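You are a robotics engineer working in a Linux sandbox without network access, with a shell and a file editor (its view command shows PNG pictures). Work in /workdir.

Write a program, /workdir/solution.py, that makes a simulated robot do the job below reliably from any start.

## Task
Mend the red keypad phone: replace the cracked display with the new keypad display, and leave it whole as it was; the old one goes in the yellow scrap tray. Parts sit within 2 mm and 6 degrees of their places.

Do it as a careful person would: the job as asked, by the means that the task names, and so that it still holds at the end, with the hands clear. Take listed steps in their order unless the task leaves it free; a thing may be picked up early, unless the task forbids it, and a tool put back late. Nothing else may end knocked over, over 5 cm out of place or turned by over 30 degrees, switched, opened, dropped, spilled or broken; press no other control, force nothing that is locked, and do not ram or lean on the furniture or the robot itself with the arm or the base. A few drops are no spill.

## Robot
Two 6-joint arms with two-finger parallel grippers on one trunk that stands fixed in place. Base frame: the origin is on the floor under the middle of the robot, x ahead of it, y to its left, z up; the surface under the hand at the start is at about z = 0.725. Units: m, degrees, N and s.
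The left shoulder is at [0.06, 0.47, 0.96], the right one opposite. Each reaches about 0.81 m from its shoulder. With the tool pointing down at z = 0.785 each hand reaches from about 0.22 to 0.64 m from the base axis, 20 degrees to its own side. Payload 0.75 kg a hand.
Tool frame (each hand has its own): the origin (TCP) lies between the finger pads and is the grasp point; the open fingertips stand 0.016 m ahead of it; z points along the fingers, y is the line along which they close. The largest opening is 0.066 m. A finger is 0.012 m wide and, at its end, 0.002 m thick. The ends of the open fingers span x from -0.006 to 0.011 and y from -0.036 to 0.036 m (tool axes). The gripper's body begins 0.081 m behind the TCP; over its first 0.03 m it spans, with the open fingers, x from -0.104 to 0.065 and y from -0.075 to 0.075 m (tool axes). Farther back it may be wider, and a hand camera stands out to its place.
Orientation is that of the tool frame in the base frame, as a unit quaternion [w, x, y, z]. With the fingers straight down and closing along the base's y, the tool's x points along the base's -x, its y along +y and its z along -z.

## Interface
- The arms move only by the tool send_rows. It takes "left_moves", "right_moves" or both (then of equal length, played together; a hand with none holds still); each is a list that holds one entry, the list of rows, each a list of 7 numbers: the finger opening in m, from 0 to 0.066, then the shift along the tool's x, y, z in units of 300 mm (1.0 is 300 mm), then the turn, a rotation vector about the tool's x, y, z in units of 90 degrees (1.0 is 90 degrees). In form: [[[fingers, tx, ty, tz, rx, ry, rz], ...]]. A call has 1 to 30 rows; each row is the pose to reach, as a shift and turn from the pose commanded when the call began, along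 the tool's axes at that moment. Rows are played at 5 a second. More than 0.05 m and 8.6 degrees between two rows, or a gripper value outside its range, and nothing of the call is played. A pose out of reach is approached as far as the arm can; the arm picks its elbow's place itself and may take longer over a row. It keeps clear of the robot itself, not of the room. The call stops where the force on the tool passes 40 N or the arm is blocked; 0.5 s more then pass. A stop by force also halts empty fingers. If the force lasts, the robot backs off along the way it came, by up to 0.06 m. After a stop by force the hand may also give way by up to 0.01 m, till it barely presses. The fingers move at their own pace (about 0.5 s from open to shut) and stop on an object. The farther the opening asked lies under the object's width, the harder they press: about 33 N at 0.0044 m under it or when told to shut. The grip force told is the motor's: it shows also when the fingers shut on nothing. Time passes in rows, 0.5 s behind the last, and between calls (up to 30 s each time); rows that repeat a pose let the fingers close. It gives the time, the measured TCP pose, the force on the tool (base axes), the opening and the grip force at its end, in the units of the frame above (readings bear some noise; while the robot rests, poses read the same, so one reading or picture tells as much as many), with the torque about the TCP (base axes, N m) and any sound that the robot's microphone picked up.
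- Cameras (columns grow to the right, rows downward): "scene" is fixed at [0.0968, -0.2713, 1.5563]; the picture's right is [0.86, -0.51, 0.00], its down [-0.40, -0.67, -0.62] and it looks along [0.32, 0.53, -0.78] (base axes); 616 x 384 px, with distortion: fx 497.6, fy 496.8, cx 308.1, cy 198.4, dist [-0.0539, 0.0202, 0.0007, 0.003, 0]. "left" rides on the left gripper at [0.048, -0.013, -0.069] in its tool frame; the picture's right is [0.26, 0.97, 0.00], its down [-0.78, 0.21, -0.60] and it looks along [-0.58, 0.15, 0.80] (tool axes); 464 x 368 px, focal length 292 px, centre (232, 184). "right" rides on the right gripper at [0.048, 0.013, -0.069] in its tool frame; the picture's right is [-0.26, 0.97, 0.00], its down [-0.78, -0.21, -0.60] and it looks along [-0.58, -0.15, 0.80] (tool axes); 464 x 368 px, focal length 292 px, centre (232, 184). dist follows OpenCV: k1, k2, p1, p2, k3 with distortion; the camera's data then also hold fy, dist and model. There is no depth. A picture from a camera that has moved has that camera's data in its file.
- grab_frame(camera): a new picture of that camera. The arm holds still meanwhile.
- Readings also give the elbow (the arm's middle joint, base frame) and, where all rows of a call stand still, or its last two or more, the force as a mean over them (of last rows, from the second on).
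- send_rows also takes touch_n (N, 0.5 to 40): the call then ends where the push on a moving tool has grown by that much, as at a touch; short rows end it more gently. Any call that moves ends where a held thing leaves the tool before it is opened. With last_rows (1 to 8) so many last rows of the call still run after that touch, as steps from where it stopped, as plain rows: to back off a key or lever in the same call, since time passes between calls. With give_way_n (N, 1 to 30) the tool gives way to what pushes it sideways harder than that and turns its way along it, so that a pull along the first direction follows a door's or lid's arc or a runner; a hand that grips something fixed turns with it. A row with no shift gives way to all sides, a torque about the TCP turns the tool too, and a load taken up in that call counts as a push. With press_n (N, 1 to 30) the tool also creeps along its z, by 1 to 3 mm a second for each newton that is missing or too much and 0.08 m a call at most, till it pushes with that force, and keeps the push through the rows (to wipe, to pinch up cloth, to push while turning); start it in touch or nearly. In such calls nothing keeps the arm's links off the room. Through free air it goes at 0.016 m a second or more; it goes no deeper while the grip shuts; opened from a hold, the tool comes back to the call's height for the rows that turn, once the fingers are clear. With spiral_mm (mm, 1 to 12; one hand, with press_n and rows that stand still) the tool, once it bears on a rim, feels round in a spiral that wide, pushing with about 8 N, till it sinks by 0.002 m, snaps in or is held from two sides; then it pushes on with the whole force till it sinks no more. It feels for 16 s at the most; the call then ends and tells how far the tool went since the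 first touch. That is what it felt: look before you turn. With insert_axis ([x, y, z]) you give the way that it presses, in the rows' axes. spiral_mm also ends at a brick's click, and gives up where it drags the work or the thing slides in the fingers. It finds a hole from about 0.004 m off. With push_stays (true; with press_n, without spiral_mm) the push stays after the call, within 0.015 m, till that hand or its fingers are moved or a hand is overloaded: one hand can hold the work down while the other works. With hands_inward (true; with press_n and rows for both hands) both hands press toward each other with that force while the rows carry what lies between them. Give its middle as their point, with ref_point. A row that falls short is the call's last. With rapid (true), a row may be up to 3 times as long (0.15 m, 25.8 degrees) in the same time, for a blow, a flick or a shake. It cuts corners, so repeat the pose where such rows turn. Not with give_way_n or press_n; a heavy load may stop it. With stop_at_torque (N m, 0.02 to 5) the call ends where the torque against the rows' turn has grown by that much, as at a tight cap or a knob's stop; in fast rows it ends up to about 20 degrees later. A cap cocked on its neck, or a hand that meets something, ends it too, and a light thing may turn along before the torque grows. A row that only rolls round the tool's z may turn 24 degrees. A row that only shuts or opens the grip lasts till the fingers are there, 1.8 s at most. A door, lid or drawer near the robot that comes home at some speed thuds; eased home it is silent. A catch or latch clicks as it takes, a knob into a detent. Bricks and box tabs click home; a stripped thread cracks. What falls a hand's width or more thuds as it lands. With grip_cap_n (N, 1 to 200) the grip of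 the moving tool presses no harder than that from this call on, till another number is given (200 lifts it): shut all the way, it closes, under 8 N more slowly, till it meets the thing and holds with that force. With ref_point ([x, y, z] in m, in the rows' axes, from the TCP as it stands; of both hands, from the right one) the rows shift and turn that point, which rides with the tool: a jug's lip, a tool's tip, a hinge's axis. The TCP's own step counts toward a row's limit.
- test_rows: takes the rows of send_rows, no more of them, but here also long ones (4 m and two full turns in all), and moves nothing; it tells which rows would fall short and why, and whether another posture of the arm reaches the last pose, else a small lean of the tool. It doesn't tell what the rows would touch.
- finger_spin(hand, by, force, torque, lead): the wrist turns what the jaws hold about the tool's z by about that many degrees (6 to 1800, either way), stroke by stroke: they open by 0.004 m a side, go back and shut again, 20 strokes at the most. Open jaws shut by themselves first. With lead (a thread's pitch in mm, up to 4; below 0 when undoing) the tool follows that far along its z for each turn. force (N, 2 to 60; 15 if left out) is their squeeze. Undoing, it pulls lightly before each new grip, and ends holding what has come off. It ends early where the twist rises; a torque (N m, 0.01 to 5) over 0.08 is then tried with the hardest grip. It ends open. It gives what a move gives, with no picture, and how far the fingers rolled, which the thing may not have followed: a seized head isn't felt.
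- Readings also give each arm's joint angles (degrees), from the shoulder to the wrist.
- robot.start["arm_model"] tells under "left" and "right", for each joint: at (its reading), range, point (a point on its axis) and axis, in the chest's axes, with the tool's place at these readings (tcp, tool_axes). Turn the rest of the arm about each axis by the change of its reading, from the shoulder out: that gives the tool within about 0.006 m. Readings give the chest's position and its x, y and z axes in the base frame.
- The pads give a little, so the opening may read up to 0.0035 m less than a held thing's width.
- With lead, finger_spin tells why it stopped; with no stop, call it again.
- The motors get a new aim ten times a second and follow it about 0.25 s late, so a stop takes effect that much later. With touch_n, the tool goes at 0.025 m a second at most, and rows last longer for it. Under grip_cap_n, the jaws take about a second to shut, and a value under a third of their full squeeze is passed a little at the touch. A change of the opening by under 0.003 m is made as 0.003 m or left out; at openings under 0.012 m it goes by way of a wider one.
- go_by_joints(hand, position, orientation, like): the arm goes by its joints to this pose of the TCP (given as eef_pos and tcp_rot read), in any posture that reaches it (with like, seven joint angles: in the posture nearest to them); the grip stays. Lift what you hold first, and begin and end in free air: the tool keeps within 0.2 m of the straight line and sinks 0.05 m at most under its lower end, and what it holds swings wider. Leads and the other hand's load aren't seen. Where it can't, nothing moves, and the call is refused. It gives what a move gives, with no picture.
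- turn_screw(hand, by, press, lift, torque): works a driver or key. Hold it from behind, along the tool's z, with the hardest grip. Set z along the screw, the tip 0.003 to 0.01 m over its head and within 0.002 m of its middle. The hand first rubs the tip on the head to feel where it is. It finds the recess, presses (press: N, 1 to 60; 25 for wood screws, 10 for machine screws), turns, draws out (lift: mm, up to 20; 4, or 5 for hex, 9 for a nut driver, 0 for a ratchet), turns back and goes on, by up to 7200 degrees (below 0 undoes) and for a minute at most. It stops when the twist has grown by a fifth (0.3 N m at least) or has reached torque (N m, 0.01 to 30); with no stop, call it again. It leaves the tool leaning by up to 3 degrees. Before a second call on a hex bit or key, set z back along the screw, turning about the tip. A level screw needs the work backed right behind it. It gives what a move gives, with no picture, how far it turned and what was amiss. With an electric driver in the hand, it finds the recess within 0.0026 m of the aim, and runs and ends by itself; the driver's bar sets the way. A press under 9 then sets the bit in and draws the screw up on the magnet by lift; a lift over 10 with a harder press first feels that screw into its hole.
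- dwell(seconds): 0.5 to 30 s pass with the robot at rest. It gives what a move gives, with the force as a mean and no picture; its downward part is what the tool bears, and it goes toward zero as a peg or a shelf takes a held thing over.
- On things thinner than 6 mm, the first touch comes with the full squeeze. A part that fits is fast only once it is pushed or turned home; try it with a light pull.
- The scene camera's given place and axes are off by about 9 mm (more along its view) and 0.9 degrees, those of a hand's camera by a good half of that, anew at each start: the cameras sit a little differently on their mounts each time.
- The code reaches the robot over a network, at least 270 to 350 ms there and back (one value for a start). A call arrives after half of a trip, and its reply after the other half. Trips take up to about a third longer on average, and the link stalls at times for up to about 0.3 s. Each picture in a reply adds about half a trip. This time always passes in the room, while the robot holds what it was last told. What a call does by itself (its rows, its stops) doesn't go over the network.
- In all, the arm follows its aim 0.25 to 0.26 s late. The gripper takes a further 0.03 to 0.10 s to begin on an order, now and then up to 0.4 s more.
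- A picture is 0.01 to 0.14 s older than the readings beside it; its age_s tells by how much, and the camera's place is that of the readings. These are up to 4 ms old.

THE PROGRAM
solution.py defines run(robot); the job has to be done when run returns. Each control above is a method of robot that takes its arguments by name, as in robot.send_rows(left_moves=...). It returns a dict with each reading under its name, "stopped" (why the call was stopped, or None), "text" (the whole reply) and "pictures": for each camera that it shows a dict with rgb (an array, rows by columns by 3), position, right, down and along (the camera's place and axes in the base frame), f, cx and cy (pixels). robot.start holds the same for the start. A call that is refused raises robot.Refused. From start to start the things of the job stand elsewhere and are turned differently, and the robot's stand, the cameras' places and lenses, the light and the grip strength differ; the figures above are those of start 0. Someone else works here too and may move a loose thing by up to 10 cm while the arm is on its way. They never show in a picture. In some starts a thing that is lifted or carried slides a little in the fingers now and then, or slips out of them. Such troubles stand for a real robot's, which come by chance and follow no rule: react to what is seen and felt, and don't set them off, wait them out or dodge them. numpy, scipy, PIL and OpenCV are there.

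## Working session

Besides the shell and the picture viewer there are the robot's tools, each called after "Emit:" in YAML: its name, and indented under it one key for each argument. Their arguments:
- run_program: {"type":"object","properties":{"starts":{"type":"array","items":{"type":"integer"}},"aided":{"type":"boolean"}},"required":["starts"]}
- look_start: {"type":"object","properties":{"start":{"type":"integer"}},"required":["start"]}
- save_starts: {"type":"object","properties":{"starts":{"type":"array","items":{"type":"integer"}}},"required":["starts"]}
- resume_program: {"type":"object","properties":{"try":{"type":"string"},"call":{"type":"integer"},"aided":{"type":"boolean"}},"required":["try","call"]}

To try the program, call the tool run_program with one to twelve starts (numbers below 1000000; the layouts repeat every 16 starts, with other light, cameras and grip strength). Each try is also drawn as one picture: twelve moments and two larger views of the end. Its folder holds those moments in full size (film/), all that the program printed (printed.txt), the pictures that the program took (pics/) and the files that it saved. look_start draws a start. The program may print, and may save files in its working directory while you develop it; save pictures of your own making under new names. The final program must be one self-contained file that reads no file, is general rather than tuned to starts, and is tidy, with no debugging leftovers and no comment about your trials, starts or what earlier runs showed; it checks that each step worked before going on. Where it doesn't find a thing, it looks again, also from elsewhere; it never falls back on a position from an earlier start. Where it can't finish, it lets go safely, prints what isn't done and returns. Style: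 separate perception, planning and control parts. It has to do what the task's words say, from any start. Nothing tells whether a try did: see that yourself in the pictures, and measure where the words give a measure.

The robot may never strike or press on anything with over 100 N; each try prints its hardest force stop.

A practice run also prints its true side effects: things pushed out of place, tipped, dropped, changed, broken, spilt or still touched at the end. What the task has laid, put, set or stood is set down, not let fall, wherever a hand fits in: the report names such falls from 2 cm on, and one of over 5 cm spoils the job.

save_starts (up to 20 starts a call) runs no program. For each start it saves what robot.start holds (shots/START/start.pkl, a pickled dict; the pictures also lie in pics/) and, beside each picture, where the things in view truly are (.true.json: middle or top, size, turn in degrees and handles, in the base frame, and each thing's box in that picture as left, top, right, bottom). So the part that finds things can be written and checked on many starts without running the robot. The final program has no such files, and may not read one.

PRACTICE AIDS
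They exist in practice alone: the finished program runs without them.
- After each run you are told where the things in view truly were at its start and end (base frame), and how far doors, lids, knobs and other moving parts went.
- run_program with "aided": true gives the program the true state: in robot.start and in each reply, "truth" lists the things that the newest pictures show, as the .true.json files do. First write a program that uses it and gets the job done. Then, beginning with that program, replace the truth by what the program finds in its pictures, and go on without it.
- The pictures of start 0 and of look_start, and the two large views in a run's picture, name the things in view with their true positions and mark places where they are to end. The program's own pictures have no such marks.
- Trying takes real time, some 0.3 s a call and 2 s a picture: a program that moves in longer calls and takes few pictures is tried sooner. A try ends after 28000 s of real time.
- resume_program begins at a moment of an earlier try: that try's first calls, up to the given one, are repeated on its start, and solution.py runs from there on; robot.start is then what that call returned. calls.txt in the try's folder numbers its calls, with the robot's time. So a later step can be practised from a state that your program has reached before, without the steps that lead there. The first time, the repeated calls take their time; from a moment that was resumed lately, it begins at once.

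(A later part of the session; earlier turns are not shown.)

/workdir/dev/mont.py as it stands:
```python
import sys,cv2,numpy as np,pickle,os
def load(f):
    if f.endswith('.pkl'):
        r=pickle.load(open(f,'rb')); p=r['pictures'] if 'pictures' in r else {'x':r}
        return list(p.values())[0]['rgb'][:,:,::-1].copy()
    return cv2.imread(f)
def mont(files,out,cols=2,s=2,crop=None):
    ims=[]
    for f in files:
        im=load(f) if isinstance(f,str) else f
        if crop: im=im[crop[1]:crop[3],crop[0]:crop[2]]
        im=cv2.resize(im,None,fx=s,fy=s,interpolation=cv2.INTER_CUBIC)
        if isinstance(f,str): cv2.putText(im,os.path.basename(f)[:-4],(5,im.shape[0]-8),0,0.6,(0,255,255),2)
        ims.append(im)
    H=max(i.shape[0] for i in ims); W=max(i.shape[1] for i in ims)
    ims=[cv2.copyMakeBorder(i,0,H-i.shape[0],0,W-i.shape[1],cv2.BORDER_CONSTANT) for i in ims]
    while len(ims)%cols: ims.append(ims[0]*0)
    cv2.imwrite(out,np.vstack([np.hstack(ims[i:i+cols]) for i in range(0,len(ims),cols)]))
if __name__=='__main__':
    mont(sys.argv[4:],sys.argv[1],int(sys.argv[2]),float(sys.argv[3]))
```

```bash
cd /workdir && grep -E "^STEP" runs/069_start57/log.txt | tail -4; sed -n '/^STEP 13 /,$p' runs/069_start57/log.txt | grep -E "^(STEP|PLAN|TROUBLE|END)|tilted|flat|released|press|TEXT" | cut -c1-130; sed -n '/^STEP 3 /,/^STEP 4/p' runs/069_start57/log.txt | cut -c1-130 | tail -14; R=runs/069_start57; python3 dev/mont.py tmp/m.png 3 0.6 $R/v017.jpg $R/v018.jpg $R/v020.jpg $R/v062.jpg $R/v071.jpg $R/v260.jpg
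```

```text
STEP 11 fit keypad with the key board call 620 t 870.4
STEP 12 fit keypad with the key board call 733 t 1029.8
STEP 13 fit keypad with the key board call 858 t 1201.0
STEP 14 fit cover call 991 t 1381.2
STEP 13 fit keypad with the key board call 858 t 1201.0
PLAN fitting keypad with the key board right pinch 0 lean 15 z 3.4 op 56 [-29.5   0.    0. ] cost 0.7 spare [57, 58, 51] clear [11
PLAN fitting keypad with the key board right pinch 0 lean 15 z 3.4 op 56 [-29.5   0.    0. ] cost 0.8 spare [57, 57, 51] clear [11
      tilted [2.71 2.72 0.28 0.28]
      flat [2.32 2.12 1.82 1.62]
      released [2.57 2.25 1.56 1.24] flush [0.25 0.09 0.21 0.05]
PLAN fitting keypad with the key board right pinch 0 lean 15 z 3.4 op 56 [-29.5   0.    0. ] cost 0.9 spare [56, 57, 50] clear [11
      tilted [ 2.63  2.4   0.02 -0.21]
      flat [ 2.41  2.56 -0.03  0.12]
      released [ 2.24  2.11 -0.73 -0.86] flush [0.25 0.09 0.21 0.05]
PLAN fitting keypad with the key board right pinch 0 lean 15 z 3.4 op 56 [-29.5   0.    0. ] cost 1.2 spare [48, 57, 50] clear [11
      tilted [ 3.36  3.38 -1.66 -1.64]
      flat [2.15 2.47 0.05 0.38]
      released [ 2.04  2.01 -0.67 -0.7 ] flush [0.25 0.09 0.21 0.05]
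STEP 14 fit cover call 991 t 1381.2
PLAN fitting cover left pinch 0 lean 33 z 5.1 op 59 [0. 0. 0.] cost 24.3 spare [143, 28, 25] clear [120, 121, 122] swing [40, 50, 
      tilted [2.68 2.61 0.26 0.19]
      flat [0.82 0.63 1.4  1.22]
      released [0.96 0.9  1.66 1.6 ] flush [0.33 0.39 0.06 0.13]
      press 8 [-0.9  1.9 12.4] [-0.21 -0.42 -0.23 -0.06 -0.09  0.02]
      press 14 [ 1.2 -0.2 18.8] [-0.13 -0.6  -0.55 -0.28 -0.08 -0.05]
      TEXT ['heard: snap']
      press 19 [ 4.  -3.6 23.7] [ 0.06 -0.29 -1.61 -0.23  0.17  0.21]
      pressed 1.0499999999999998 [-0.12 -0.2   0.27  0.19]
END DONE calls 1050 real 1241
    v017 keypad  off [ 0.12 -0.03  0.19 -0.5  -0.28 -0.03] 0.89 162 / 1.00 156 dpred [ 0.01  0.06 -0.04]
        before [ -0.81  -0.52   3.42   0.49 -14.48   0.02]
        lift [ 0.92  0.83 12.66 -0.02 -0.14 -0.05] [ 2.6  2.9 -0.8]
    v018 keypad  off [ 0.98  0.45 14.14  0.2   0.   -0.37] 0.82 118 / 1.00 129 dpred [ 0.39 -0.12 -0.07]
        grasp [  0.05  -0.01   3.7   -0.27 -15.01   0.1 ] op 37.2 F [ 2.6  2.9 -0.8]
        rise [ 0.51  0.12  0.91  0.11 -0.12  0.  ]
        travel [ 0.68  1.   -1.25  0.11 -0.01  0.09]
    v019 keypad  at [-49.25 -75.92  43.76   0.56  -0.6    0.06] 0.94 136
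        grasp [  0.01  -0.05   3.69  -0.72 -14.41   0.19] op 37.2 F [ 1.7  1.8 -1.3]
        settle 0 [-0.04 -0.08 -0.18 -0.25 -0.05 -0.2 ]
        down [-0.2   0.52  0.58  0.08 -0.03  0.1 ] [ 0.3 -0.3  2.3]
        rise [-0.57 -0.39 -1.07 -0.16  0.07  0.05]
    v020 keypad  at [-51.86 -75.97   2.46   0.27  -4.75   0.22] 0.84 153
STEP 4 take_off bezel call 80 t 119.1
```

View /workdir/tmp/m.png

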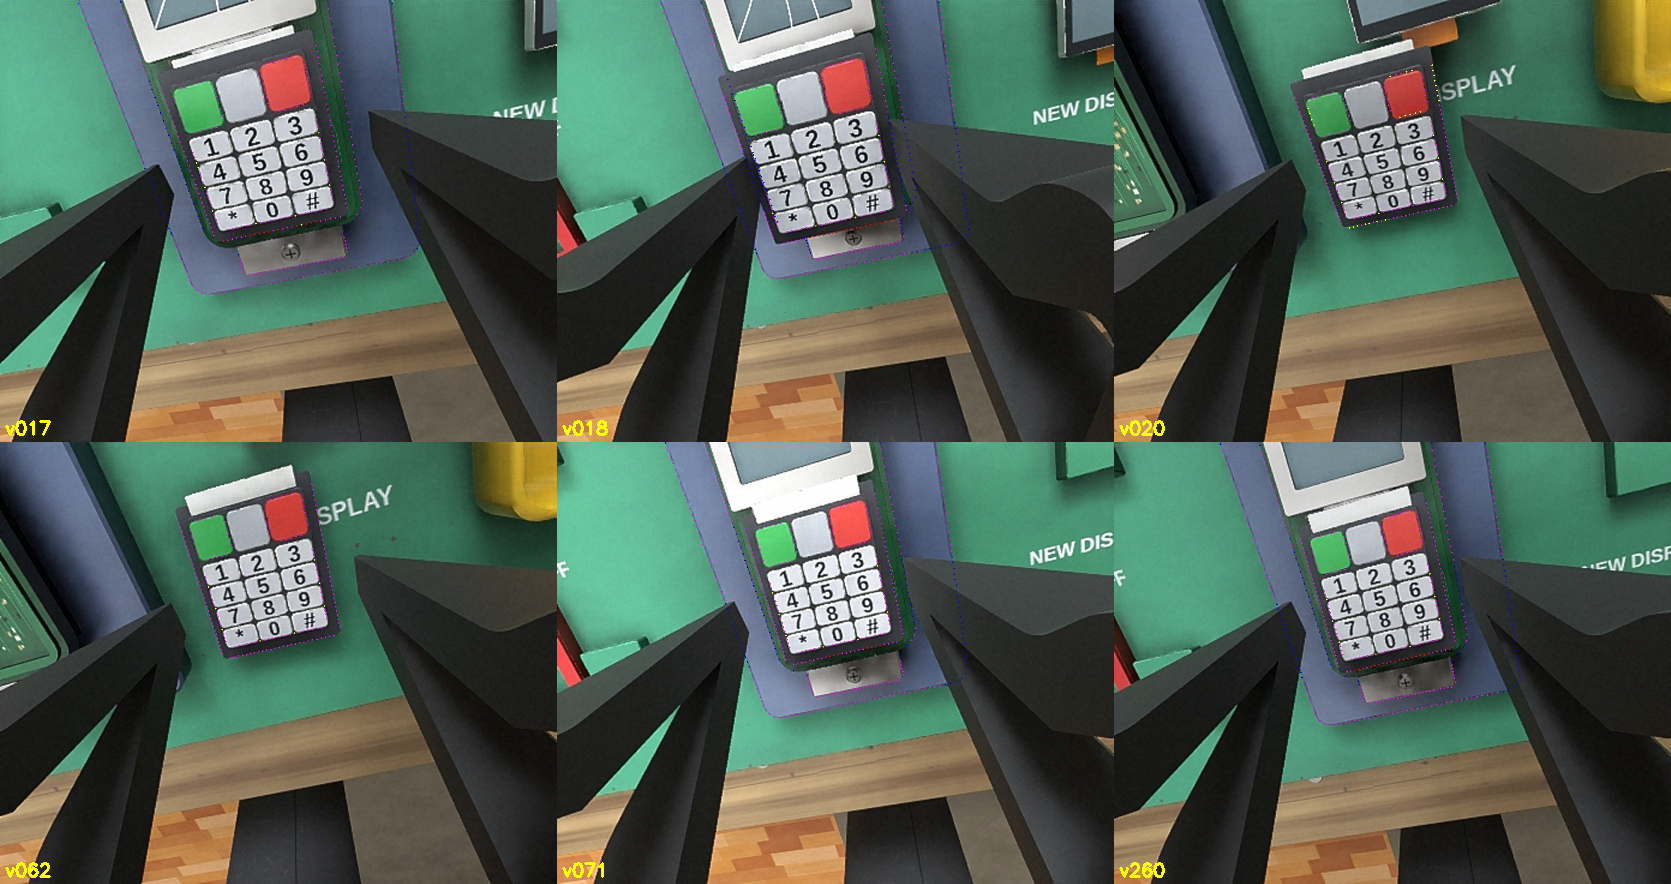

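```bash
cd /workdir && wc -l src/*.py && cat dev/build.sh dev/final.sh dev/res.sh && cat src/b_parts.py src/b_plan.py
```

```text
  163 src/a_geom.py
  214 src/b_parts.py
  272 src/b_plan.py
  285 src/b_see.py
  136 src/c_arm.py
  348 src/c_hand.py
  301 src/d_job.py
 1719 total
#!/bin/sh
cd /workdir; cat src/a_geom.py src/b_see.py src/b_parts.py src/b_plan.py src/c_arm.py src/c_hand.py src/d_job.py dev/dbg.py dev/dbg2.py $1 > solution.py; python3 -m py_compile solution.py
#!/bin/sh
# builds the stripped program into $1 (default solution.py)
cd /workdir; out=${1:-solution.py}
cat src/a_geom.py src/b_see.py src/b_parts.py src/b_plan.py src/c_arm.py src/c_hand.py src/d_job.py | grep -v '#DEV' | sed 's/#FINAL //' > $out
python3 -m py_compile $out; python3 -m pyflakes $out 2>/dev/null; wc -l $out
#!/bin/sh
# dev/res.sh RUN K [N]: build a program that resumes at step K of RUN (and does only N steps)
cd /workdir
echo "RESUME='/workdir/runs/$1/s$2.state'; STOP_AFTER=${3:-0}" > tmp/m_res.py
dev/build.sh tmp/m_res.py; grep "^STEP $2 " runs/$1/log.txt


# The shapes of the things, in mm. Those of the phone's parts are given as they sit on the bench.

VICE = rectangle(-79.88, 79.88, 41.87, 11.45, BLUE_ON_GREEN, radius=6.3, spacing=2.0)
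JAWS = rectangle(-68.4, 68.4, 17.0, 23.35, STEEL_ON_BLUE, radius=1.0)
BODY_HALF, BODY_FLANK = 23.85, 24.8
BODY = rectangle(-55.55, 55.55, BODY_HALF, 27.05, GREEN, radius=7.0, spacing=2.0)
LEDGES = ((41.9, 11.5), (BODY_HALF, 27.5))  # y and z of the edges on which a fallen part may lean
ASKEW = (5, 5, 6, 12, 12, 6)


def vice_edges(eye, phone_top=36.0):
    """The vice, as far as the phone in it leaves it in sight."""
    vice = VICE.silhouette(eye, 0.0).not_behind(eye, (-58, -26, 19), (58, 26, 36))
    jaws = JAWS.where((np.abs(JAWS.points[:, 0]) > 58) & ~JAWS.faces(eye))
    return vice.not_behind(eye, (-70, -19, 12), (70, 19, 25)) + jaws.not_behind(eye, (-56.5, -25, 19), (56.5, 25, phone_top))


def bench_edges(eye):
    """The vice with the phone's body in it."""
    body = BODY.where(np.abs(BODY.points[:, 1]) > 18).silhouette(eye, 20.0)
    return vice_edges(eye, 29.0) + body.not_behind(eye, (-52, -21, 28), (50, 21, 34))


def patch(x0, x1, half_width, y=0.0):
    """The low and the high corner of a level rectangle."""
    return np.array([(x0, y - half_width), (x1, y + half_width)], float)


def covers(area, points, margin):
    return ((points[..., :2] > area[0] - margin) & (points[..., :2] < area[1] + margin)).all(-1)


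class Solid:
    """A block that stands on a patch, perhaps with upright holes through it."""

    def __init__(self, area, top, holes=()):
        self.area, self.top, self.holes = area, top, holes

    def clearance(self, points, margin):
        """How high each point stands over it; infinite for those that are more than `margin` beside it."""
        over = covers(self.area, points, margin)
        for hole in self.holes:
            over &= ~covers(hole, points, -margin)
        return np.where(over, points[..., 2] - self.top, np.inf)


class Thing:
    """A loose thing: an upright outline with marks on top. Its own frame lies under its middle."""

    def __init__(self, name, middle, bottom, size, outline, marks, holes=()):
        self.name, self.size = name, np.array(size, float)
        self.seat = shift(middle, 0.0, bottom)
        self.outline, self.marks = outline.moved(inverse(self.seat)), marks.moved(inverse(self.seat))
        self.corners = block(-size[0] / 2, size[0] / 2, size[1] / 2, 0.0, size[2])
        self.solid = Solid(patch(-size[0] / 2, size[0] / 2, size[1] / 2), size[2], [hole - (middle, 0) for hole in holes])

    def edges(self, eye):
        return self.outline.silhouette(eye, 0.0) + self.marks

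    def plain_edges(self, eye):
        """The edges as they show on a ground of any colour."""
        return self.outline.silhouette(eye, 0.0).untinted() + (self.marks.untinted() if self.solid.holes else self.marks)


class Pinch:
    """A place to grip: the fingers close along the y of `frame` on something `width` wide, less a `tab` that they may miss."""

    def __init__(self, frame, width, tab=0.0):
        self.frame, self.width, self.tab = frame, width, tab


class Part(Thing):
    """A part of the phone.

    The fingers' lowest corner grips it `foot` above its underside, on sides that are `flank` high; `lengthwise` is
    the way to grip it where those are not free. It goes into a pocket (`slide` 1) or over a step (-1) that is
    `depth` high. One that snaps home is pressed at `rails` to either side.
    """

    def __init__(self, *shape, foot, flank, lengthwise, slide, depth, tilt, rails=None):
        super().__init__(*shape)
        self.foot, self.flank, self.slide, self.depth, self.tilt, self.rails = foot, flank, slide, depth, tilt, rails
        self.pinches = [Pinch(shift(share * self.size[0]), self.size[1]) for share in (0, -0.15, 0.15, -0.3, 0.3)] + [lengthwise]


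def display(name):
    marks = (rectangle(4.6, 44.65, 15.87, 31.75, BRIGHT)
             + rectangle(-4.1, 0.5, 7.0, 28.8, -GREEN, radius=0.8, spacing=0.8, sides=(0, 1, 2)))
    outline = rectangle(0.9, 47.1, 18.1, 31.6, -GREEN, spacing=2.0)
    return Part(name, 24.0, 26.9, (46, 36, 4.9), outline.where(off_tab(outline, 8)), marks,
                foot=2.3, flank=4.9, lengthwise=Pinch(shift(-2.5) @ turn(z=90), 51.0, 5.0), slide=1, depth=1.45, tilt=3.0)


def bezel():
    marks = (rectangle(4.36, 44.9, 15.9, 32.2, -STEEL)
             + rectangle(-6.9, -2.0, 10.1, 29.6, STEEL, radius=0.8, spacing=0.8, sides=(0, 1, 2)))
    outline = rectangle(-1.75, 49.85, 20.8, 32.7, STEEL)
    return Part("bezel", 24.0, 29.0, (51.6, 41.6, 3.7), outline.where(off_tab(outline, 11)), marks, [patch(4.4, 44.9, 15.9)],
                foot=0.3, flank=3.7, lengthwise=Pinch(shift(-2.5) @ turn(z=90), 56.7, 5.1),
                slide=-1, depth=2.8, tilt=3.0, rails=18.4)


def keys():
    marks = (rectangle(-19.75, -9.17, 5.05, 36.0, RED, y=-10.7) + rectangle(-19.75, -9.17, 5.05, 35.9, GREEN, y=10.7)
             + rectangle(-46.3, -22.0, 15.7, 36.1, BRIGHT, sides=(0, 1, 2)))
    outline = rectangle(-50.6, -6.0, 19.0, 33.0, RED, sides=(0, 1, 2))
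    return Part("keypad with the key board", -29.5, 26.9, (43, 38, 9.1), outline, marks,
                foot=2.1, flank=4.1, lengthwise=Pinch(shift(2.6) @ turn(z=90), 48.2, 5.2), slide=1, depth=1.45, tilt=3.0)


def cover():
    marks = (rectangle(3.7, 45.1, 16.4, 35.2, -RED, radius=2.0, spacing=1.8)
             + rectangle(-47.3, -7.6, 16.9, 35.2, -RED, radius=2.0, spacing=1.8))
    outline = rectangle(-55.8, 55.8, 23.9, 35.2, RED, radius=7.2, spacing=1.8)
    return Part("cover", 0.0, 27.0, (111.8, 48, 8.2), outline, marks, [patch(3.7, 45.1, 16.4), patch(-47.3, -7.6, 16.9)],
                foot=2.5, flank=8.2, lengthwise=Pinch(shift(-2.0) @ turn(z=90), 11.3),
                slide=-1, depth=1.35, tilt=2.0, rails=20.3)


def off_tab(outline, half_width):
    """Which points of an outline lie clear of a tab at its near end."""
    return (outline.outward[:, 0] > -0.5) | (np.abs(outline.points[:, 1]) > half_width)


COVER, KEYS, BEZEL = cover(), keys(), bezel()
OLD_DISPLAY, NEW_DISPLAY = display("cracked display"), display("new display")
DISPLAYS = {OLD_DISPLAY, NEW_DISPLAY}
TRAY_RIM = rectangle(-55, 55, 42.5, 22.0, YELLOW, radius=8.0)
TRAY = Thing("scrap tray", 0.0, 0.0, (110, 85, 22), TRAY_RIM, TRAY_RIM.where(slice(0)), [patch(-52, 52, 39.5)])


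def phone_edges(eye):
    """The closed phone in its vice."""
    cover_edges = COVER.edges(eye - COVER.seat[:3, 3]).moved(COVER.seat)
    return vice_edges(eye) + cover_edges + KEYS.marks.moved(KEYS.seat)


def tilted_starts(m):
    return [m @ turn(x, y) for x, y in ((0, 0), (14, 0), (-14, 0), (28, 0), (-28, 0), (0, 14), (0, -14))]


def find_near(view, thing, guess, sigma, spans):
    """The match of a thing within `spans` of `guess` (camera frame), or None. It may have tilted, or lie on anything."""
    def attempt(model, start, sigma):
        return view.fit(model, start, sigma, (6, 4, 3, 3), start=view.scan(model, start, spans, 1.0))

    match = attempt(thing.edges, guess, sigma)
    for starts, loose, margin in (([guess], sigma, 0.03), (tilted_starts(guess), ASKEW, 0.1)):
        if match.share < 0.8:
            rival = max((attempt(model, start, loose) for model in (thing.edges, thing.plain_edges) for start in starts),
                        key=lambda rival: rival.whole)
            if rival.whole > match.whole + margin:
                log('      RIVAL %.2f %.2f -> %.2f %.2f' % (match.share, match.whole, rival.share, rival.whole), to_six(inverse(match.pose) @ rival.pose)); view.fit(thing.plain_edges, rival.pose, (0.1,) * 6, (3,)); view.fits = view.fits[-1:]  #DEV
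                match = rival
            else: view.fits = view.fits[:1]  #DEV
    return match if match.good() else None


def shows_cracks(view, where):
    """Whether the screen of a display at `where` (camera frame) is cracked all over; None if no grey screen shows there."""
    spots = np.stack(np.meshgrid(np.arange(-15.5, 16), np.arange(-11.5, 12), [4.9]), -1)[:, :, 0]
    pixels = view.project(apply(where, spots))
    colours, clear = view.sample(view.image, pixels), view.sample(view.hidden, pixels, cv2.INTER_NEAREST) == 0
    shade, red, green = colours.mean(2), colours[clear, 0], colours[clear, 1]
    rough = np.abs(shade - cv2.medianBlur(shade, 5)) / np.median(shade)
    quarters = [np.s_[i:i + 12, j:j + 16] for i in (0, 12) for j in (0, 16)]
    means = [rough[quarter][clear[quarter]].mean() for quarter in quarters if clear[quarter].sum() > 100]
    if len(means) < 2 or np.percentile(np.abs(red - green) / (red + green + 40), 90) > 0.16:
        return None
    return min(means) > 0.03


def sightings(view, model, frames, sigma):
    """Good matches of a model in the planes of these frames (camera frame), each given with its span."""
    peaks = sorted((peak for frame, span in frames for peak in view.sweep(model, frame, span, 2.0)), key=lambda peak: -peak[1])
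    starts = [start for start, score in peaks[:12] if score > 0.33]
    if sigma is ASKEW:
        starts = [m for start in starts for m in tilted_starts(start)]
    matches = [view.fit(model, start, sigma, (6, 4, 3, 3)) for start in starts]
    return [match for match in matches if match.good(0.65) and match.whole > 0.5]


def spot(view, bench, thing, point, others):
    """The pose of a thing that a picture shows round `point` on the bench (camera frame), or None.

    It is first taken to lie flat, then to lean on something. What lies at the places of the `others` is not taken for it.
    """
    def is_it(match):
        where = inverse(bench) @ match.pose
        return (-9 < apply(where, thing.corners)[:, 2].min() < 42
                and not any(np.linalg.norm((where - other)[:3, 3]) < 8 for other in others)
                and not any(rival.whole > match.whole and np.linalg.norm((rival.pose - match.pose)[:3, 3]) < 20 for rival in matches)
                and (thing not in DISPLAYS or shows_cracks(view, match.pose) == (thing is OLD_DISPLAY)))

    flat, leaning = [(bench @ shift(*point, 3), 150)], []
    if abs(point[1]) < 110:
        flat += [(bench @ shift(z=28), 60), (bench @ shift(z=12), 80)]
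        leaning = [(bench @ shift(0, side * y, z) @ turn(x=-side * tilt), 56)
                   for side in (-1, 1) for y, z in LEDGES for tilt in (22, 38, 54)]
    searches = [(flat, (5, 5, 6, 2, 2, 5)), (flat + leaning, ASKEW)]
    if thing is TRAY:
        searches = [([(bench @ shift(*point), 150)], (5, 5, 1.5, 2, 2, 5))]
    matches, best = [], None
    for frames, sigma in searches:
        for model in (thing.edges, thing.plain_edges):
            matches += sightings(view, model, frames, sigma)
            best = max(filter(is_it, matches), key=lambda match: match.whole, default=None)
            log('   spot', view.name, thing.name, model.__name__, sigma is ASKEW, len(matches), best and (to_six(inverse(bench) @ best.pose).round(), '%.2f %.2f' % (best.share, best.whole))); view.fits = []  #DEV
            if best: view.fit(model, best.pose, (0.1,) * 6, (3,))  #DEV
            if best and best.share > 0.82:
                return inverse(bench) @ best.pose
    return inverse(bench) @ best.pose if best else None


# ---------------------------------------------------------------- planning

class Trouble(Exception):
    """A step did not work out."""


class Snag(Trouble):
    """The fingers did not get hold of a part."""


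MAT = patch(-108, 108, 230, 2)
PADS = [patch(-18, 18, 17, -95)] + [patch(x - 15, x + 15, 13, y) for x in (-50, 50) for y in (100, 185)]
GROUND = [Solid(patch(-999, 999, 999), -4.0), Solid(MAT, 0.0)] + [Solid(pad, 7.0) for pad in PADS]
FIXTURE = [Solid(patch(-80, 80, 42), 11.5), Solid(patch(-68.5, 68.5, 17), 23.4), Solid(patch(-55.6, 55.6, BODY_HALF), 28.3)]
TRAY_INSIDE, TRAY_FLOOR = TRAY.solid.holes[0][1], 4.0
TRAY_BOTTOM = Solid(TRAY.solid.area, TRAY_FLOOR)
GRIPPER_FACE = np.array([(x, y, -97.0) for x in np.linspace(-107.4, 62, 8) for y in np.linspace(-75, 75, 7)])
STAND_FRONT, STAND_TOP = 210.0, 836.0
LEANS, LOOSE_LEANS = range(-12, 37, 3), range(-36, 49, 6)
DEEPEST_FOOT, LEAST_BITE, RELEASE = 0.3, 1.2, 7.0


def hand_pose(lean, yaw=0.0):
    """Fingers down and leaning ahead, with the camera on the far side."""
    return turn(z=yaw) @ turn(y=-lean) @ turn(x=180)


def level(m):
    return pose(None, m[:3, 3]) @ turn(z=heading(m))


def alike(a, b, most=(25, 25, 6, 8, 8, 15)):
    """Whether two poses differ by less than `most` (mm and degrees)."""
    return bool((np.abs(gap(a, b)) < most).all())


def in_phone(where):
    return bool(abs(where[0, 3]) < 60 and abs(where[1, 3]) < 30 and where[2, 3] > 20)


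def near_seat(part, where):
    """Whether a part lies in or just on its place in the phone."""
    return alike(where, part.seat, (4, 3, 6, 6, 6, 8))


def in_tray(part, where, tray):
    return covers(TRAY.solid.area, apply(inverse(tray) @ where, part.corners), 1.0).all()


def corner_heights(part, where):
    """How far the corners of a part stand above its place in the phone: the near two, then the far two."""
    return apply(inverse(part.seat) @ where, part.corners[:4])[:, 2]


def height_over_seat(part, where, flush=0.0):
    """How far a part's highest corner stands above `flush`; infinite unless the part is lined up with its place."""
    off = np.abs(to_six(inverse(part.seat) @ where))
    return (corner_heights(part, where) - flush).max() if off[:2].max() < 1.5 and off[5] < 4 else np.inf


def box_round(points, margin=0.0):
    return np.array([points[:, :2].min(0) - margin, points[:, :2].max(0) + margin])


def overlap(a, b):
    return (a[0] < b[1]).all() and (b[0] < a[1]).all()


def room_for(thing, where):
    """Boxes on the mat that a thing needs: for itself with its tab, and for the fingers that grip it."""
    length, width = thing.size[:2] / 2
    near, far = (-18, 12) if slant(where) < 6 else (-length - 20, length + 15)
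    return (box_round(apply(where, block(-length - 3, length + 3, width + 3, 0, 0))),
            box_round(apply(where, block(near, far, width + 12, 0, 0))))


def stand_clearance(tip):
    face = apply(tip, GRIPPER_FACE)
    return np.maximum(face[:, 0] - STAND_FRONT, face[:, 2] - STAND_TOP).min()


class Grip:
    """How a hand holds a part: `tip` is the pose of the fingertips in the part's frame; they come `play` clear of each side."""

    def __init__(self, hand, pinch, lean, yaw, foot, play):
        self.hand, self.pinch, self.lean, self.foot = hand, pinch, lean, foot
        self.tip = pinch.frame @ shift(z=foot + FINGER_HALF * abs(np.sin(np.radians(lean)))) @ hand_pose(lean, yaw)
        self.opening = min(pinch.width + 2 * play, WIDE_OPEN)

    def on(self, where, height=0.0):
        """The pose of the fingertips on a part that lies at `where`, or `height` over it on their way down."""
        tip = (level(where) if slant(where) < 2.5 else where) @ self.tip
        return shift(*(height * unit((0, 0, 1) - tip[2, 1] * tip[:3, 1]))) @ tip


class Planner:
    """Chooses hands, grips and places. All poses are in the bench's frame."""

    def __init__(self, hands, places):
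        self.hands, self.places = hands, places
        self.mat = shift()
        self.snags = []  # fingertip poses in which a grip has failed
        self.note = ()  #DEV

    @staticmethod
    def strain(hand, tips):
        """A cost that grows as poses near the end of the arm's reach or the robot's stand, or need the wrist rolled round."""
        kin, costs, sides = hand.arm.kin, [], set()
        for tip in tips:
            tip = hand.bearings.bench @ tip
            spare = kin.spare_reach(tip)
            clear = stand_clearance(tip) if spare >= 8 else -1
            if clear < 0:
                return np.inf
            swing = kin.swing(tip)
            sides.add(swing < 0)
            costs.append(max(0, 55 - spare) ** 2 / 80 + max(0, 20 - clear) ** 2 / 40 + max(0, abs(swing) - 100) / 4)
        return max(costs) + 12 * (True in sides) + 40 * (len(sides) - 1)

    @staticmethod
    def reaches(hand, tip, margin=4.0):
        """Whether a hand gets to a pose with its joints `margin` off their stops."""
        kin = hand.arm.kin
        joints = hand.bearings.posture_for(tip)
        arrives = np.abs(to_six(inverse(tip) @ hand.bearings.tip(joints))).max() < 0.1
        within = (joints > kin.range[:, 0] + margin).all() and (joints < kin.range[:, 1] - margin).all()
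        return arrives and within and stand_clearance(kin.forward(joints)) > 4

    def cheapest(self, options, margin=4.0, allowed=lambda result: True):
        """Of options (cost, hand, fingertip poses, result), the result of the cheapest that is allowed and within reach."""
        ranked = [(cost + (0 if hand.at_work else 6) + self.strain(hand, tips), hand, tips, result)
                  for cost, hand, tips, result in options]
        for cost, hand, tips, result in sorted(ranked, key=lambda option: option[0])[:2000]:
            if cost < np.inf and allowed(result) and all(self.reaches(hand, tip, margin) for tip in tips):
                self.note = ('cost %.1f' % cost, 'spare', [int(hand.arm.kin.spare_reach(hand.bearings.bench @ t)) for t in tips], 'clear', [int(stand_clearance(hand.bearings.bench @ t)) for t in tips], 'swing', [int(hand.arm.kin.swing(hand.bearings.bench @ t)) for t in tips])  #DEV
                return result
        return None

    def clearance(self, points, part, margin=1.5):
        """How high the lowest of these points stands over whatever is under it, leaving out `part`."""
        placed = [(shift(), FIXTURE), (self.mat, GROUND)] + [
            (where, [thing.solid] + [TRAY_BOTTOM] * (thing is TRAY)) for thing, where in self.places.items() if thing is not part]
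        return min(solid.clearance(local, margin).min()
                   for where, solids in placed for local in [apply(inverse(where), points)] for solid in solids)

    def grounded(self, part, where):
        """A part's pose, raised by as much as it seems to be sunk into what it lies on."""
        return shift(z=np.clip(-self.clearance(apply(where, part.corners[:4]), part, -1.5), 0, 3)) @ where

    def finger_room(self, part, where, grip, opening=None):
        """How high the open fingers stand over what lies round a part; the gripper's body must stay well clear."""
        tip = grip.on(where)
        if self.clearance(apply(tip, GRIPPER_FACE), part, 12.0) < 8:
            return -np.inf
        return self.clearance(apply(tip, finger_points(opening or grip.opening, (0, 4, 10, 20, 35, 55))), part)

    def snags_at(self, tip):
        return sum(np.linalg.norm((tip - snag)[:2, 3]) < 9 and abs(tip[:3, 1] @ snag[:3, 1]) > 0.8 for snag in self.snags)

    def grips(self, part, where):
        """The grips across a part's middle, with their costs, in which it can be taken from where it is."""
        seated, rests = near_seat(part, where), self.grounded(part, where)
        for hand, lean, yaw, play in itertools.product(self.hands, LEANS, (0, 180), (9.0,) if seated else (5.5, 3.5)):
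            grip = Grip(hand, part.pinches[0], lean, yaw, part.foot, play)
            if self.strain(hand, [grip.on(where)]) == np.inf or self.snags_at(grip.on(where)) > (2 if seated else 0):
                continue
            if seated or (slant(where) < 6 and self.finger_room(part, rests, grip) > -0.8):
                yield (lean - 10) ** 2 / 40 + 4 * (play < 5), grip

    def loose_grips(self, part, where):
        """The best few grips of each kind, with their costs, for a part that leans or is hemmed in."""
        rests = self.grounded(part, where)
        for hand, pinch, yaw in itertools.product(self.hands, part.pinches, (0, 180)):
            options = []
            for lean, play in itertools.product(LOOSE_LEANS, (5.0, 3.0)):
                deepest = Grip(hand, pinch, lean, yaw, DEEPEST_FOOT, play)
                tip = deepest.on(where)
                strain = self.strain(hand, [tip])
                room = self.finger_room(part, rests, deepest) if strain < np.inf else -np.inf
                if room > -6:
                    foot = DEEPEST_FOOT + max(0.0, 0.7 - room)
                    cost = (15 * max(0.0, 3.0 - (part.flank - foot)) + max(0.0, 2.0 - room) + 8 / play + 25 * self.snags_at(tip)
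                            + (lean - 10) ** 2 / 80 + 30 * abs(tip[2, 1]) + abs(pinch.frame[0, 3]) / 3)
                    options.append((cost + strain, cost, Grip(hand, pinch, lean, yaw, min(foot, part.flank - LEAST_BITE), play)))
            for _, cost, grip in sorted(options, key=lambda option: option[0])[:8]:
                if self.reaches(hand, grip.on(where)):
                    yield cost, grip

    def free_spots(self, part, origin):
        """Free places on the mat, with their costs; that grows with the way from `origin`."""
        onto_mat = inverse(self.mat)
        rooms = [room_for(thing, onto_mat @ where) for thing, where in self.places.items()
                 if thing is not part and not in_phone(where)]
        solid = PADS + [box_round(apply(onto_mat, VICE.points), 3.0)] + [body for body, _ in rooms]
        crowding, needs = part.size[0] / 9, room_for(part, shift())
        for x, y in itertools.product(range(-80, 81, 10), range(-207, 209, 5)):
            body, fingers = (box + (x, y) for box in needs)
            if (covers(MAT, body, 0.01).all() and not any(overlap(body, box) or overlap(fingers, box) for box in solid)
                    and not any(overlap(body, box) for _, box in rooms)):
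                yield np.hypot(x - origin[0], y - origin[1]) / 25 + (crowding if y < 0 else 0), self.mat @ shift(x, y)

    def in_the_way(self, part):
        """The loose parts that leave the fingers no room round a part."""
        room = room_for(part, self.places[part])[1]
        return [other for other, where in self.places.items()
                if other not in (part, TRAY) and not in_phone(where) and not in_tray(other, where, self.places[TRAY])
                and overlap(room, room_for(other, where)[0])]

    @staticmethod
    def at_seat(part, tip):
        return [part.seat @ tip, part.seat @ turn(y=part.tilt) @ tip]

    def parking(self, part, where):
        """A grip, and a spot on the mat: if there is one, a spot from which the part can later be taken where it has to go."""
        seated = near_seat(part, where)
        spots = list(self.free_spots(part, (0, 0) if seated else where[:2, 3]))
        onward = self.scrapping if part is OLD_DISPLAY else self.fitting

        @functools.lru_cache(None)
        def leads_on(index):
            return onward(part, spots[index][1]) is not None

        def choose(grips, back, strict):
            def allowed(result):
                grip, index = result
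                room = self.finger_room(part, spots[index][1], grip, grip.pinch.width + RELEASE)
                return room > -0.5 and (not strict or leads_on(index))

            return self.cheapest(
                ((cost + far, grip.hand, [grip.on(where), spot @ grip.tip] + back * self.at_seat(part, grip.tip), (grip, index))
                 for cost, grip in grips for index, (far, spot) in enumerate(spots)), allowed=allowed)

        grips = list(self.grips(part, where))
        plan = choose(grips, seated and part is not OLD_DISPLAY, True)
        if plan is None:
            grips += self.loose_grips(part, where)
            plan = choose(grips, False, True) or choose(grips, False, False)
        return plan and (plan[0], spots[plan[1]][1])

    def fitting(self, part, where):
        """A grip in which a part can be both taken and fitted, and its place in the phone."""
        return self.cheapest((cost, grip.hand, [grip.on(where)] + self.at_seat(part, grip.tip), (grip, part.seat))
                             for cost, grip in self.grips(part, where))

    def tray_poses(self, part, tip):
        """Poses, with their costs, in which a part held so stands on the tray's floor with the fingers clear of its rim."""
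        tray = self.places[TRAY]
        fingers = apply(tip, finger_points(part.size[1] + 6, (0, 20)))
        for yaw, pitch in itertools.product(range(-180, 180, 12), (0, 8, 16)):
            turned = turn(z=yaw) @ turn(y=-pitch * np.sign(tip[0, 0]))
            low, high = box_round(apply(turned, np.vstack([part.corners, fingers])))
            margin = (TRAY_INSIDE - (high - low) / 2).min()
            lift = TRAY_FLOOR - apply(turned, part.corners)[:, 2].min()
            yield pitch / 2 + max(0, 8 - margin), tray @ shift(*(-(low + high) / 2), lift) @ turned

    def scrapping(self, part, where):
        """A grip in which a part can be both taken and laid in the tray, and its place there."""
        return self.cheapest((cost + more, grip.hand, [grip.on(where), place @ grip.tip], (grip, place))
                             for cost, grip in self.grips(part, where) for more, place in self.tray_poses(part, grip.tip))

    def place_in_tray(self, part, hand):
        tip = inverse(hand.grasp)
        return self.cheapest(((cost, hand, [place @ tip], place) for cost, place in self.tray_poses(part, tip)), 1.5)

    def viewpoint(self, hand, point, distance):
        """A pose from which the hand's camera sees a point ahead of the fingers."""
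        ahead, back = -heading(hand.bearings.bench), shift(0.47 * distance - 5, 0, -distance)
        poses = (((lean - 20) ** 2 / 60 + abs(yaw) / 8, shift(*point) @ hand_pose(lean, ahead + yaw) @ back)
                 for lean in range(5, 61, 5) for yaw in range(-60, 61, 15))
        return self.cheapest((cost, hand, [tip], tip) for cost, tip in poses)
```

```bash
cd /workdir && cat src/d_job.py
```

```text
# --------------------------------------------------------------------- job

LOOKOUTS = [(0, -130), (0, 130), (0, 0), (-70, -220), (70, -220), (70, -80), (-70, -80), (-70, 80), (70, 80), (70, 220), (-70, 220)]
ASIDES = np.array([(0, 0), (0, 0), (0, 0), (20, 15), (-20, -15), (0, 0), (15, -25), (-15, 25)])  # so that no search is like the last
UNDER = {BEZEL: NEW_DISPLAY, COVER: KEYS}
FLUSH, UNSNAPPED = 0.7, 2.2
MOST_TROUBLES = 14
MOST_TROUBLES = 8  #DEV


class Repair:
    """The steps of the job, and what is known of where the loose things are."""

    def __init__(self, robot):
        self.robot = robot
        self.hands = [Hand(robot, "left"), Hand(robot, "right")]
        self.places = {part: part.seat for part in (COVER, KEYS, BEZEL, OLD_DISPLAY)}
        self.unsure = {NEW_DISPLAY, TRAY}
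        self.flush = {}
        self.searches = 0
        self.plan = Planner(self.hands, self.places)
        self.to_do = ([(self.survey, TRAY, "find the {}"), (self.survey, NEW_DISPLAY, "find the {}")]
                      + [(self.take_off, part, "take off the {}") for part in (COVER, KEYS, BEZEL)]
                      + [(self.scrap, OLD_DISPLAY, "lay the {} in the scrap tray")]
                      + [(self.fit, part, "fit the {}") for part in (NEW_DISPLAY, BEZEL, KEYS, COVER)])

    # Finding things

    def overviews(self):
        """Pictures of the table: the first at hand, then others with the arms in one place after another."""
        yield View(self.robot.start["pictures"]["scene"])
        for ahead, aside in ((340, 0.8), (300, 1.3), (420, 1.2), (330, 0.45)):
            for hand in self.hands:
                hand.retire(ahead, aside)
            for camera in ("scene", "left", "right"):
                yield View(self.robot.grab_frame(camera=camera)["pictures"][camera])

    def find_phone(self):
        for view in self.overviews():
            found, score = view.sweep(phone_edges, inverse(view.camera) @ shift(450, 0, TABLE_HEIGHT), 320, 4.0)[0]
            log('   scene %.2f' % score, to_six(view.camera @ found))  #DEV
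            if score < 0.6:
                continue
            for hand in self.hands:
                hand.bearings = Bearings(hand.arm.kin, view.camera @ found)
            plan = self.plan.fitting(COVER, COVER.seat)
            if plan and self.bring_in(plan[0].hand):
                return
        raise Trouble("the phone is not to be found")

    def worker(self):
        return next((hand for hand in self.hands if hand.at_work), None)

    def bring_in(self, hand):
        """Brings a hand over the phone, the other one out of its way. Tells whether it has its bearings."""
        other = next(h for h in self.hands if h is not hand)
        log('USE', hand.name)  #DEV
        if not hand.at_work:
            other.retire()
        if other.bearings.sightings and not hand.bearings.sightings:
            hand.bearings = Bearings(hand.arm.kin, other.bearings.bench)
        first = not hand.bearings.sightings and not other.bearings.sightings
        for point, distance in (((0, 0, 0), 110), ((0, 45, 0), 150), ((0, -45, 0), 130)):
            tip = self.plan.viewpoint(hand, point, distance)
            if tip is not None:
                hand.go_and_look(tip)
                vice = hand.find_bench(first) if hand.calibrate() else None
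                if vice is not None:
                    tip = inverse(vice) @ hand.tip()
                    allowance = np.inf if first else 3 if hand.bearings.sightings else 35
                    if np.linalg.norm((apply(vice, VICE.points) - VICE.points)[:, :2], axis=1).max() > allowance:
                        self.follow(shift(*vice[:2, 3]) @ turn(z=heading(vice)))
                    hand.take_bearings(tip)
                    return True
        hand.retire()
        return False

    def follow(self, moved):
        """Takes the bench's frame along with a vice that has moved; the mat and what lies on it stay behind."""
        log('FOLLOW', to_six(moved))  #DEV
        for hand in self.hands:
            hand.bearings.follow(moved)
        self.plan.mat = inverse(moved) @ self.plan.mat
        self.places.update({thing: inverse(moved) @ where for thing, where in self.places.items() if not in_phone(where)})

    def use(self, hand):
        if not hand.at_work and not self.bring_in(hand):
            raise Trouble(f"the {hand.name} hand does not get its bearings")

    def locate(self, thing):
        """Where a thing is; if that is in doubt, it is looked for, from one place after another."""
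        if thing not in self.unsure:
            return self.places[thing]
        others = [where for other, where in self.places.items() if other not in self.unsure and not in_phone(where)
                  and TRAY not in (thing, other) and (thing, other) != (OLD_DISPLAY, NEW_DISPLAY)]
        aside, self.searches = ASIDES[self.searches % len(ASIDES)], self.searches + 1
        for point in ([self.places[thing][:2, 3]] if thing in self.places else []) + LOOKOUTS:
            point = point + aside
            hands = sorted(self.hands, key=lambda hand: not hand.at_work)
            hand = next((hand for hand in hands if self.plan.viewpoint(hand, (*point, 0), 130) is not None), None)
            if hand is None:
                continue
            self.use(hand)
            tip = self.plan.viewpoint(hand, (*point, 0), 130)
            if tip is None:
                continue
            hand.go_and_look(tip)
            view = hand.picture()
            where = spot(view, inverse(hand.camera()), thing, point, others)
            dev_save(view); dev_true(view, thing)  #DEV
            if where is not None:
                self.unsure.discard(thing)
                self.places[thing] = where
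                return where
        raise Trouble(f"the {thing.name} is not to be found")

    def confirm(self, hand, thing, guess, span=6):
        """Looks at a thing from where the hand is. Tells whether it was seen near `guess`."""
        where = hand.measure(thing, guess, RESTING, (span, span, 0))
        self.places[thing] = guess if where is None else where
        if where is None:
            self.unsure.add(thing)
        return where is not None

    # Handling things

    def reach_for(self, part, plan):
        """Brings a hand over a part as `plan` has it; returns the grip and the place to go to, or None and None.

        The plan is made anew once that hand has its bearings, and whenever the part is seen to lie otherwise.
        """
        for tries in range(6):
            expected = self.locate(part)
            grip, place = plan(part, expected) or (None, None)
            if grip is None:
                return None, None
            if not grip.hand.at_work:
                self.use(grip.hand)
                continue
            log('PLAN', plan.__name__, part.name, grip.hand.name, 'pinch', part.pinches.index(grip.pinch), 'lean', grip.lean, 'z %.1f' % grip.tip[2, 3], 'op %d' % grip.opening, to_six(place)[[0, 1, 5]], *self.plan.note)  #DEV
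            where = self.places[part] = grip.hand.hover(part, expected, grip)
            if part is not NEW_DISPLAY and height_over_seat(part, where) < 1.4:
                self.flush.setdefault(part, corner_heights(part, where))
            if alike(where, expected, np.array([3.5, 3.5, 3, 4, 4, 6]) * max(1, tries - 1)):
                return grip, place
        raise Trouble(f"the {part.name} is never seen the same way twice")

    def take(self, part, grip):
        try:
            grip.hand.take(part, self.places[part], grip)
        except Snag:
            self.plan.snags.append(grip.on(self.places[part]))
            raise
        self.plan.snags.clear()

    def flush_of(self, part):
        """How a part's corners read when it is home, as the first close look in the phone has told."""
        return self.flush.get(OLD_DISPLAY if part is NEW_DISPLAY else part, 0.3)

    def height(self, part):
        return height_over_seat(part, self.places[part], self.flush_of(part))

    def put_down(self, hand, place):
        part = hand.held
        if not self.confirm(hand, part, hand.set_down(place), 8):
            raise Trouble(f"the {part.name} is not where it was set down")

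    def park(self, part):
        """Sets a part down on a free spot of the mat. If it cannot be taken, something that hems it in is moved instead."""
        for moved in [part] + self.plan.in_the_way(part):
            grip, place = self.reach_for(moved, self.plan.parking)
            if grip:
                self.take(moved, grip)
                grip.hand.carry(place)
                self.put_down(grip.hand, place)
                break
        if not grip or moved is not part:
            raise Trouble(f"no hand can lay the {part.name} aside")

    def pick_up(self, part, plan):
        """Takes a part in the grip that `plan` gives; where there is none, by way of the mat."""
        for _ in range(3):
            grip, _ = self.reach_for(part, plan)
            if grip:
                self.take(part, grip)
                return grip
            self.park(part)
        raise Trouble(f"no hand can take the {part.name} where it has to go")

    # The steps: each looks at how things stand and does what is left, so it can be taken again

    def survey(self, thing):
        if not self.worker():
            self.find_phone()
        self.locate(thing)

    def take_off(self, part):
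        where = self.locate(part)
        if where[2, 3] > 3 or slant(where) > 3:
            self.park(part)

    def scrap(self, part):
        if in_tray(part, self.locate(part), self.locate(TRAY)):
            return
        hand = self.pick_up(part, self.plan.scrapping).hand
        place = self.plan.place_in_tray(part, hand)
        for _ in range(2):
            if place is None:
                raise Trouble(f"the {part.name} cannot be laid in the tray from this grip")
            hand.carry(place)
            if not self.confirm(hand, TRAY, self.places[TRAY], 12):
                raise Trouble("the scrap tray is not where it was")
            aimed, place = place, self.plan.place_in_tray(part, hand)
            if place is not None and np.abs(gap(place, aimed)).max() < 15:
                break
        self.put_down(hand, aimed if place is None else place)
        self.confirm(hand, TRAY, self.places[TRAY], 12)
        if not in_tray(part, self.places[part], self.locate(TRAY)):
            raise Trouble(f"the {part.name} is not in the tray")

    def fit(self, part):
        """Puts a part in the phone. One that only seems to stand high is left to the next snap to decide."""
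        if UNDER.get(part) in self.unsure:
            self.take_off(part)
            self.fit(UNDER[part])
        grip = self.reach_for(part, self.plan.fitting)[0] if near_seat(part, self.locate(part)) else None
        for _ in range(3):
            if grip and self.height(part) < (UNSNAPPED if part.rails else FLUSH):
                break
            grip = self.pick_up(part, self.plan.fitting)
            self.places[part] = grip.hand.see(part, grip.hand.insert(self.flush_of(part)))
            log('      released', corner_heights(part, self.places[part]) - self.flush_of(part), 'flush', self.flush_of(part))  #DEV
        allowed = UNSNAPPED
        if part.rails and self.height(part) < UNSNAPPED:
            allowed = 1.5 * FLUSH if grip.hand.press(part, self.places[part], grip) else FLUSH
            self.places[part] = grip.hand.see(part, self.places[part])
            log('      pressed', allowed, corner_heights(part, self.places[part]) - self.flush_of(part))  #DEV
        if self.height(part) > allowed:
            if part.rails:
                self.unsure.add(UNDER[part])
            raise Trouble(f"the {part.name} does not go home")

    # Keeping at it

    def unload(self):
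        """Frees the working hand: puts what it still holds back where it took it, and rises."""
        hand = self.worker()
        if hand and hand.held:
            part = hand.held
            self.unsure.add(part)
            if hand.holds():
                hand.travel(self.places[part] @ inverse(hand.grasp))
                self.places[part] = hand.set_down(self.places[part])
            else:
                self.places[part] = hand.let_go()
        if hand:
            hand.rise()

    def carry_out(self):
        troubles, smooth = 0, True
        while self.to_do and troubles <= MOST_TROUBLES:
            step, thing, _ = self.to_do[0]
            dev_step(self)  #DEV
            try:
                self.unload()
                if not smooth and self.worker():
                    self.bring_in(self.worker())
                step(thing)
                self.to_do.pop(0)
                smooth = True
            except Trouble as trouble:
                print(f"trouble: {trouble}")
                log('TROUBLE', trouble); dev_truth(self)  #DEV
                troubles, smooth = troubles + 1, False
                self.unsure.add(thing)

    def withdraw(self):
        for _ in range(3):
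            try:
                self.unload()
                if self.worker():
                    self.worker().retire()
                return
            except Trouble as trouble:
                print(f"trouble: {trouble}")


def run(robot):
    robot = Robot(robot)  #DEV
    repair = dev_resume(robot) or Repair(robot)  #DEV
    #FINAL repair = Repair(robot)
    try:
        repair.carry_out()
    except Exception: import traceback; log(traceback.format_exc())  #DEV
    finally:
        repair.withdraw()
    for _, thing, words in repair.to_do:
        print("not done:", words.format(thing.name))
    log('END', 'DONE' if not repair.to_do else 'NOT DONE', 'calls', robot.calls, 'real %d' % (time.time() - _BEAT[1]))  #DEV
```

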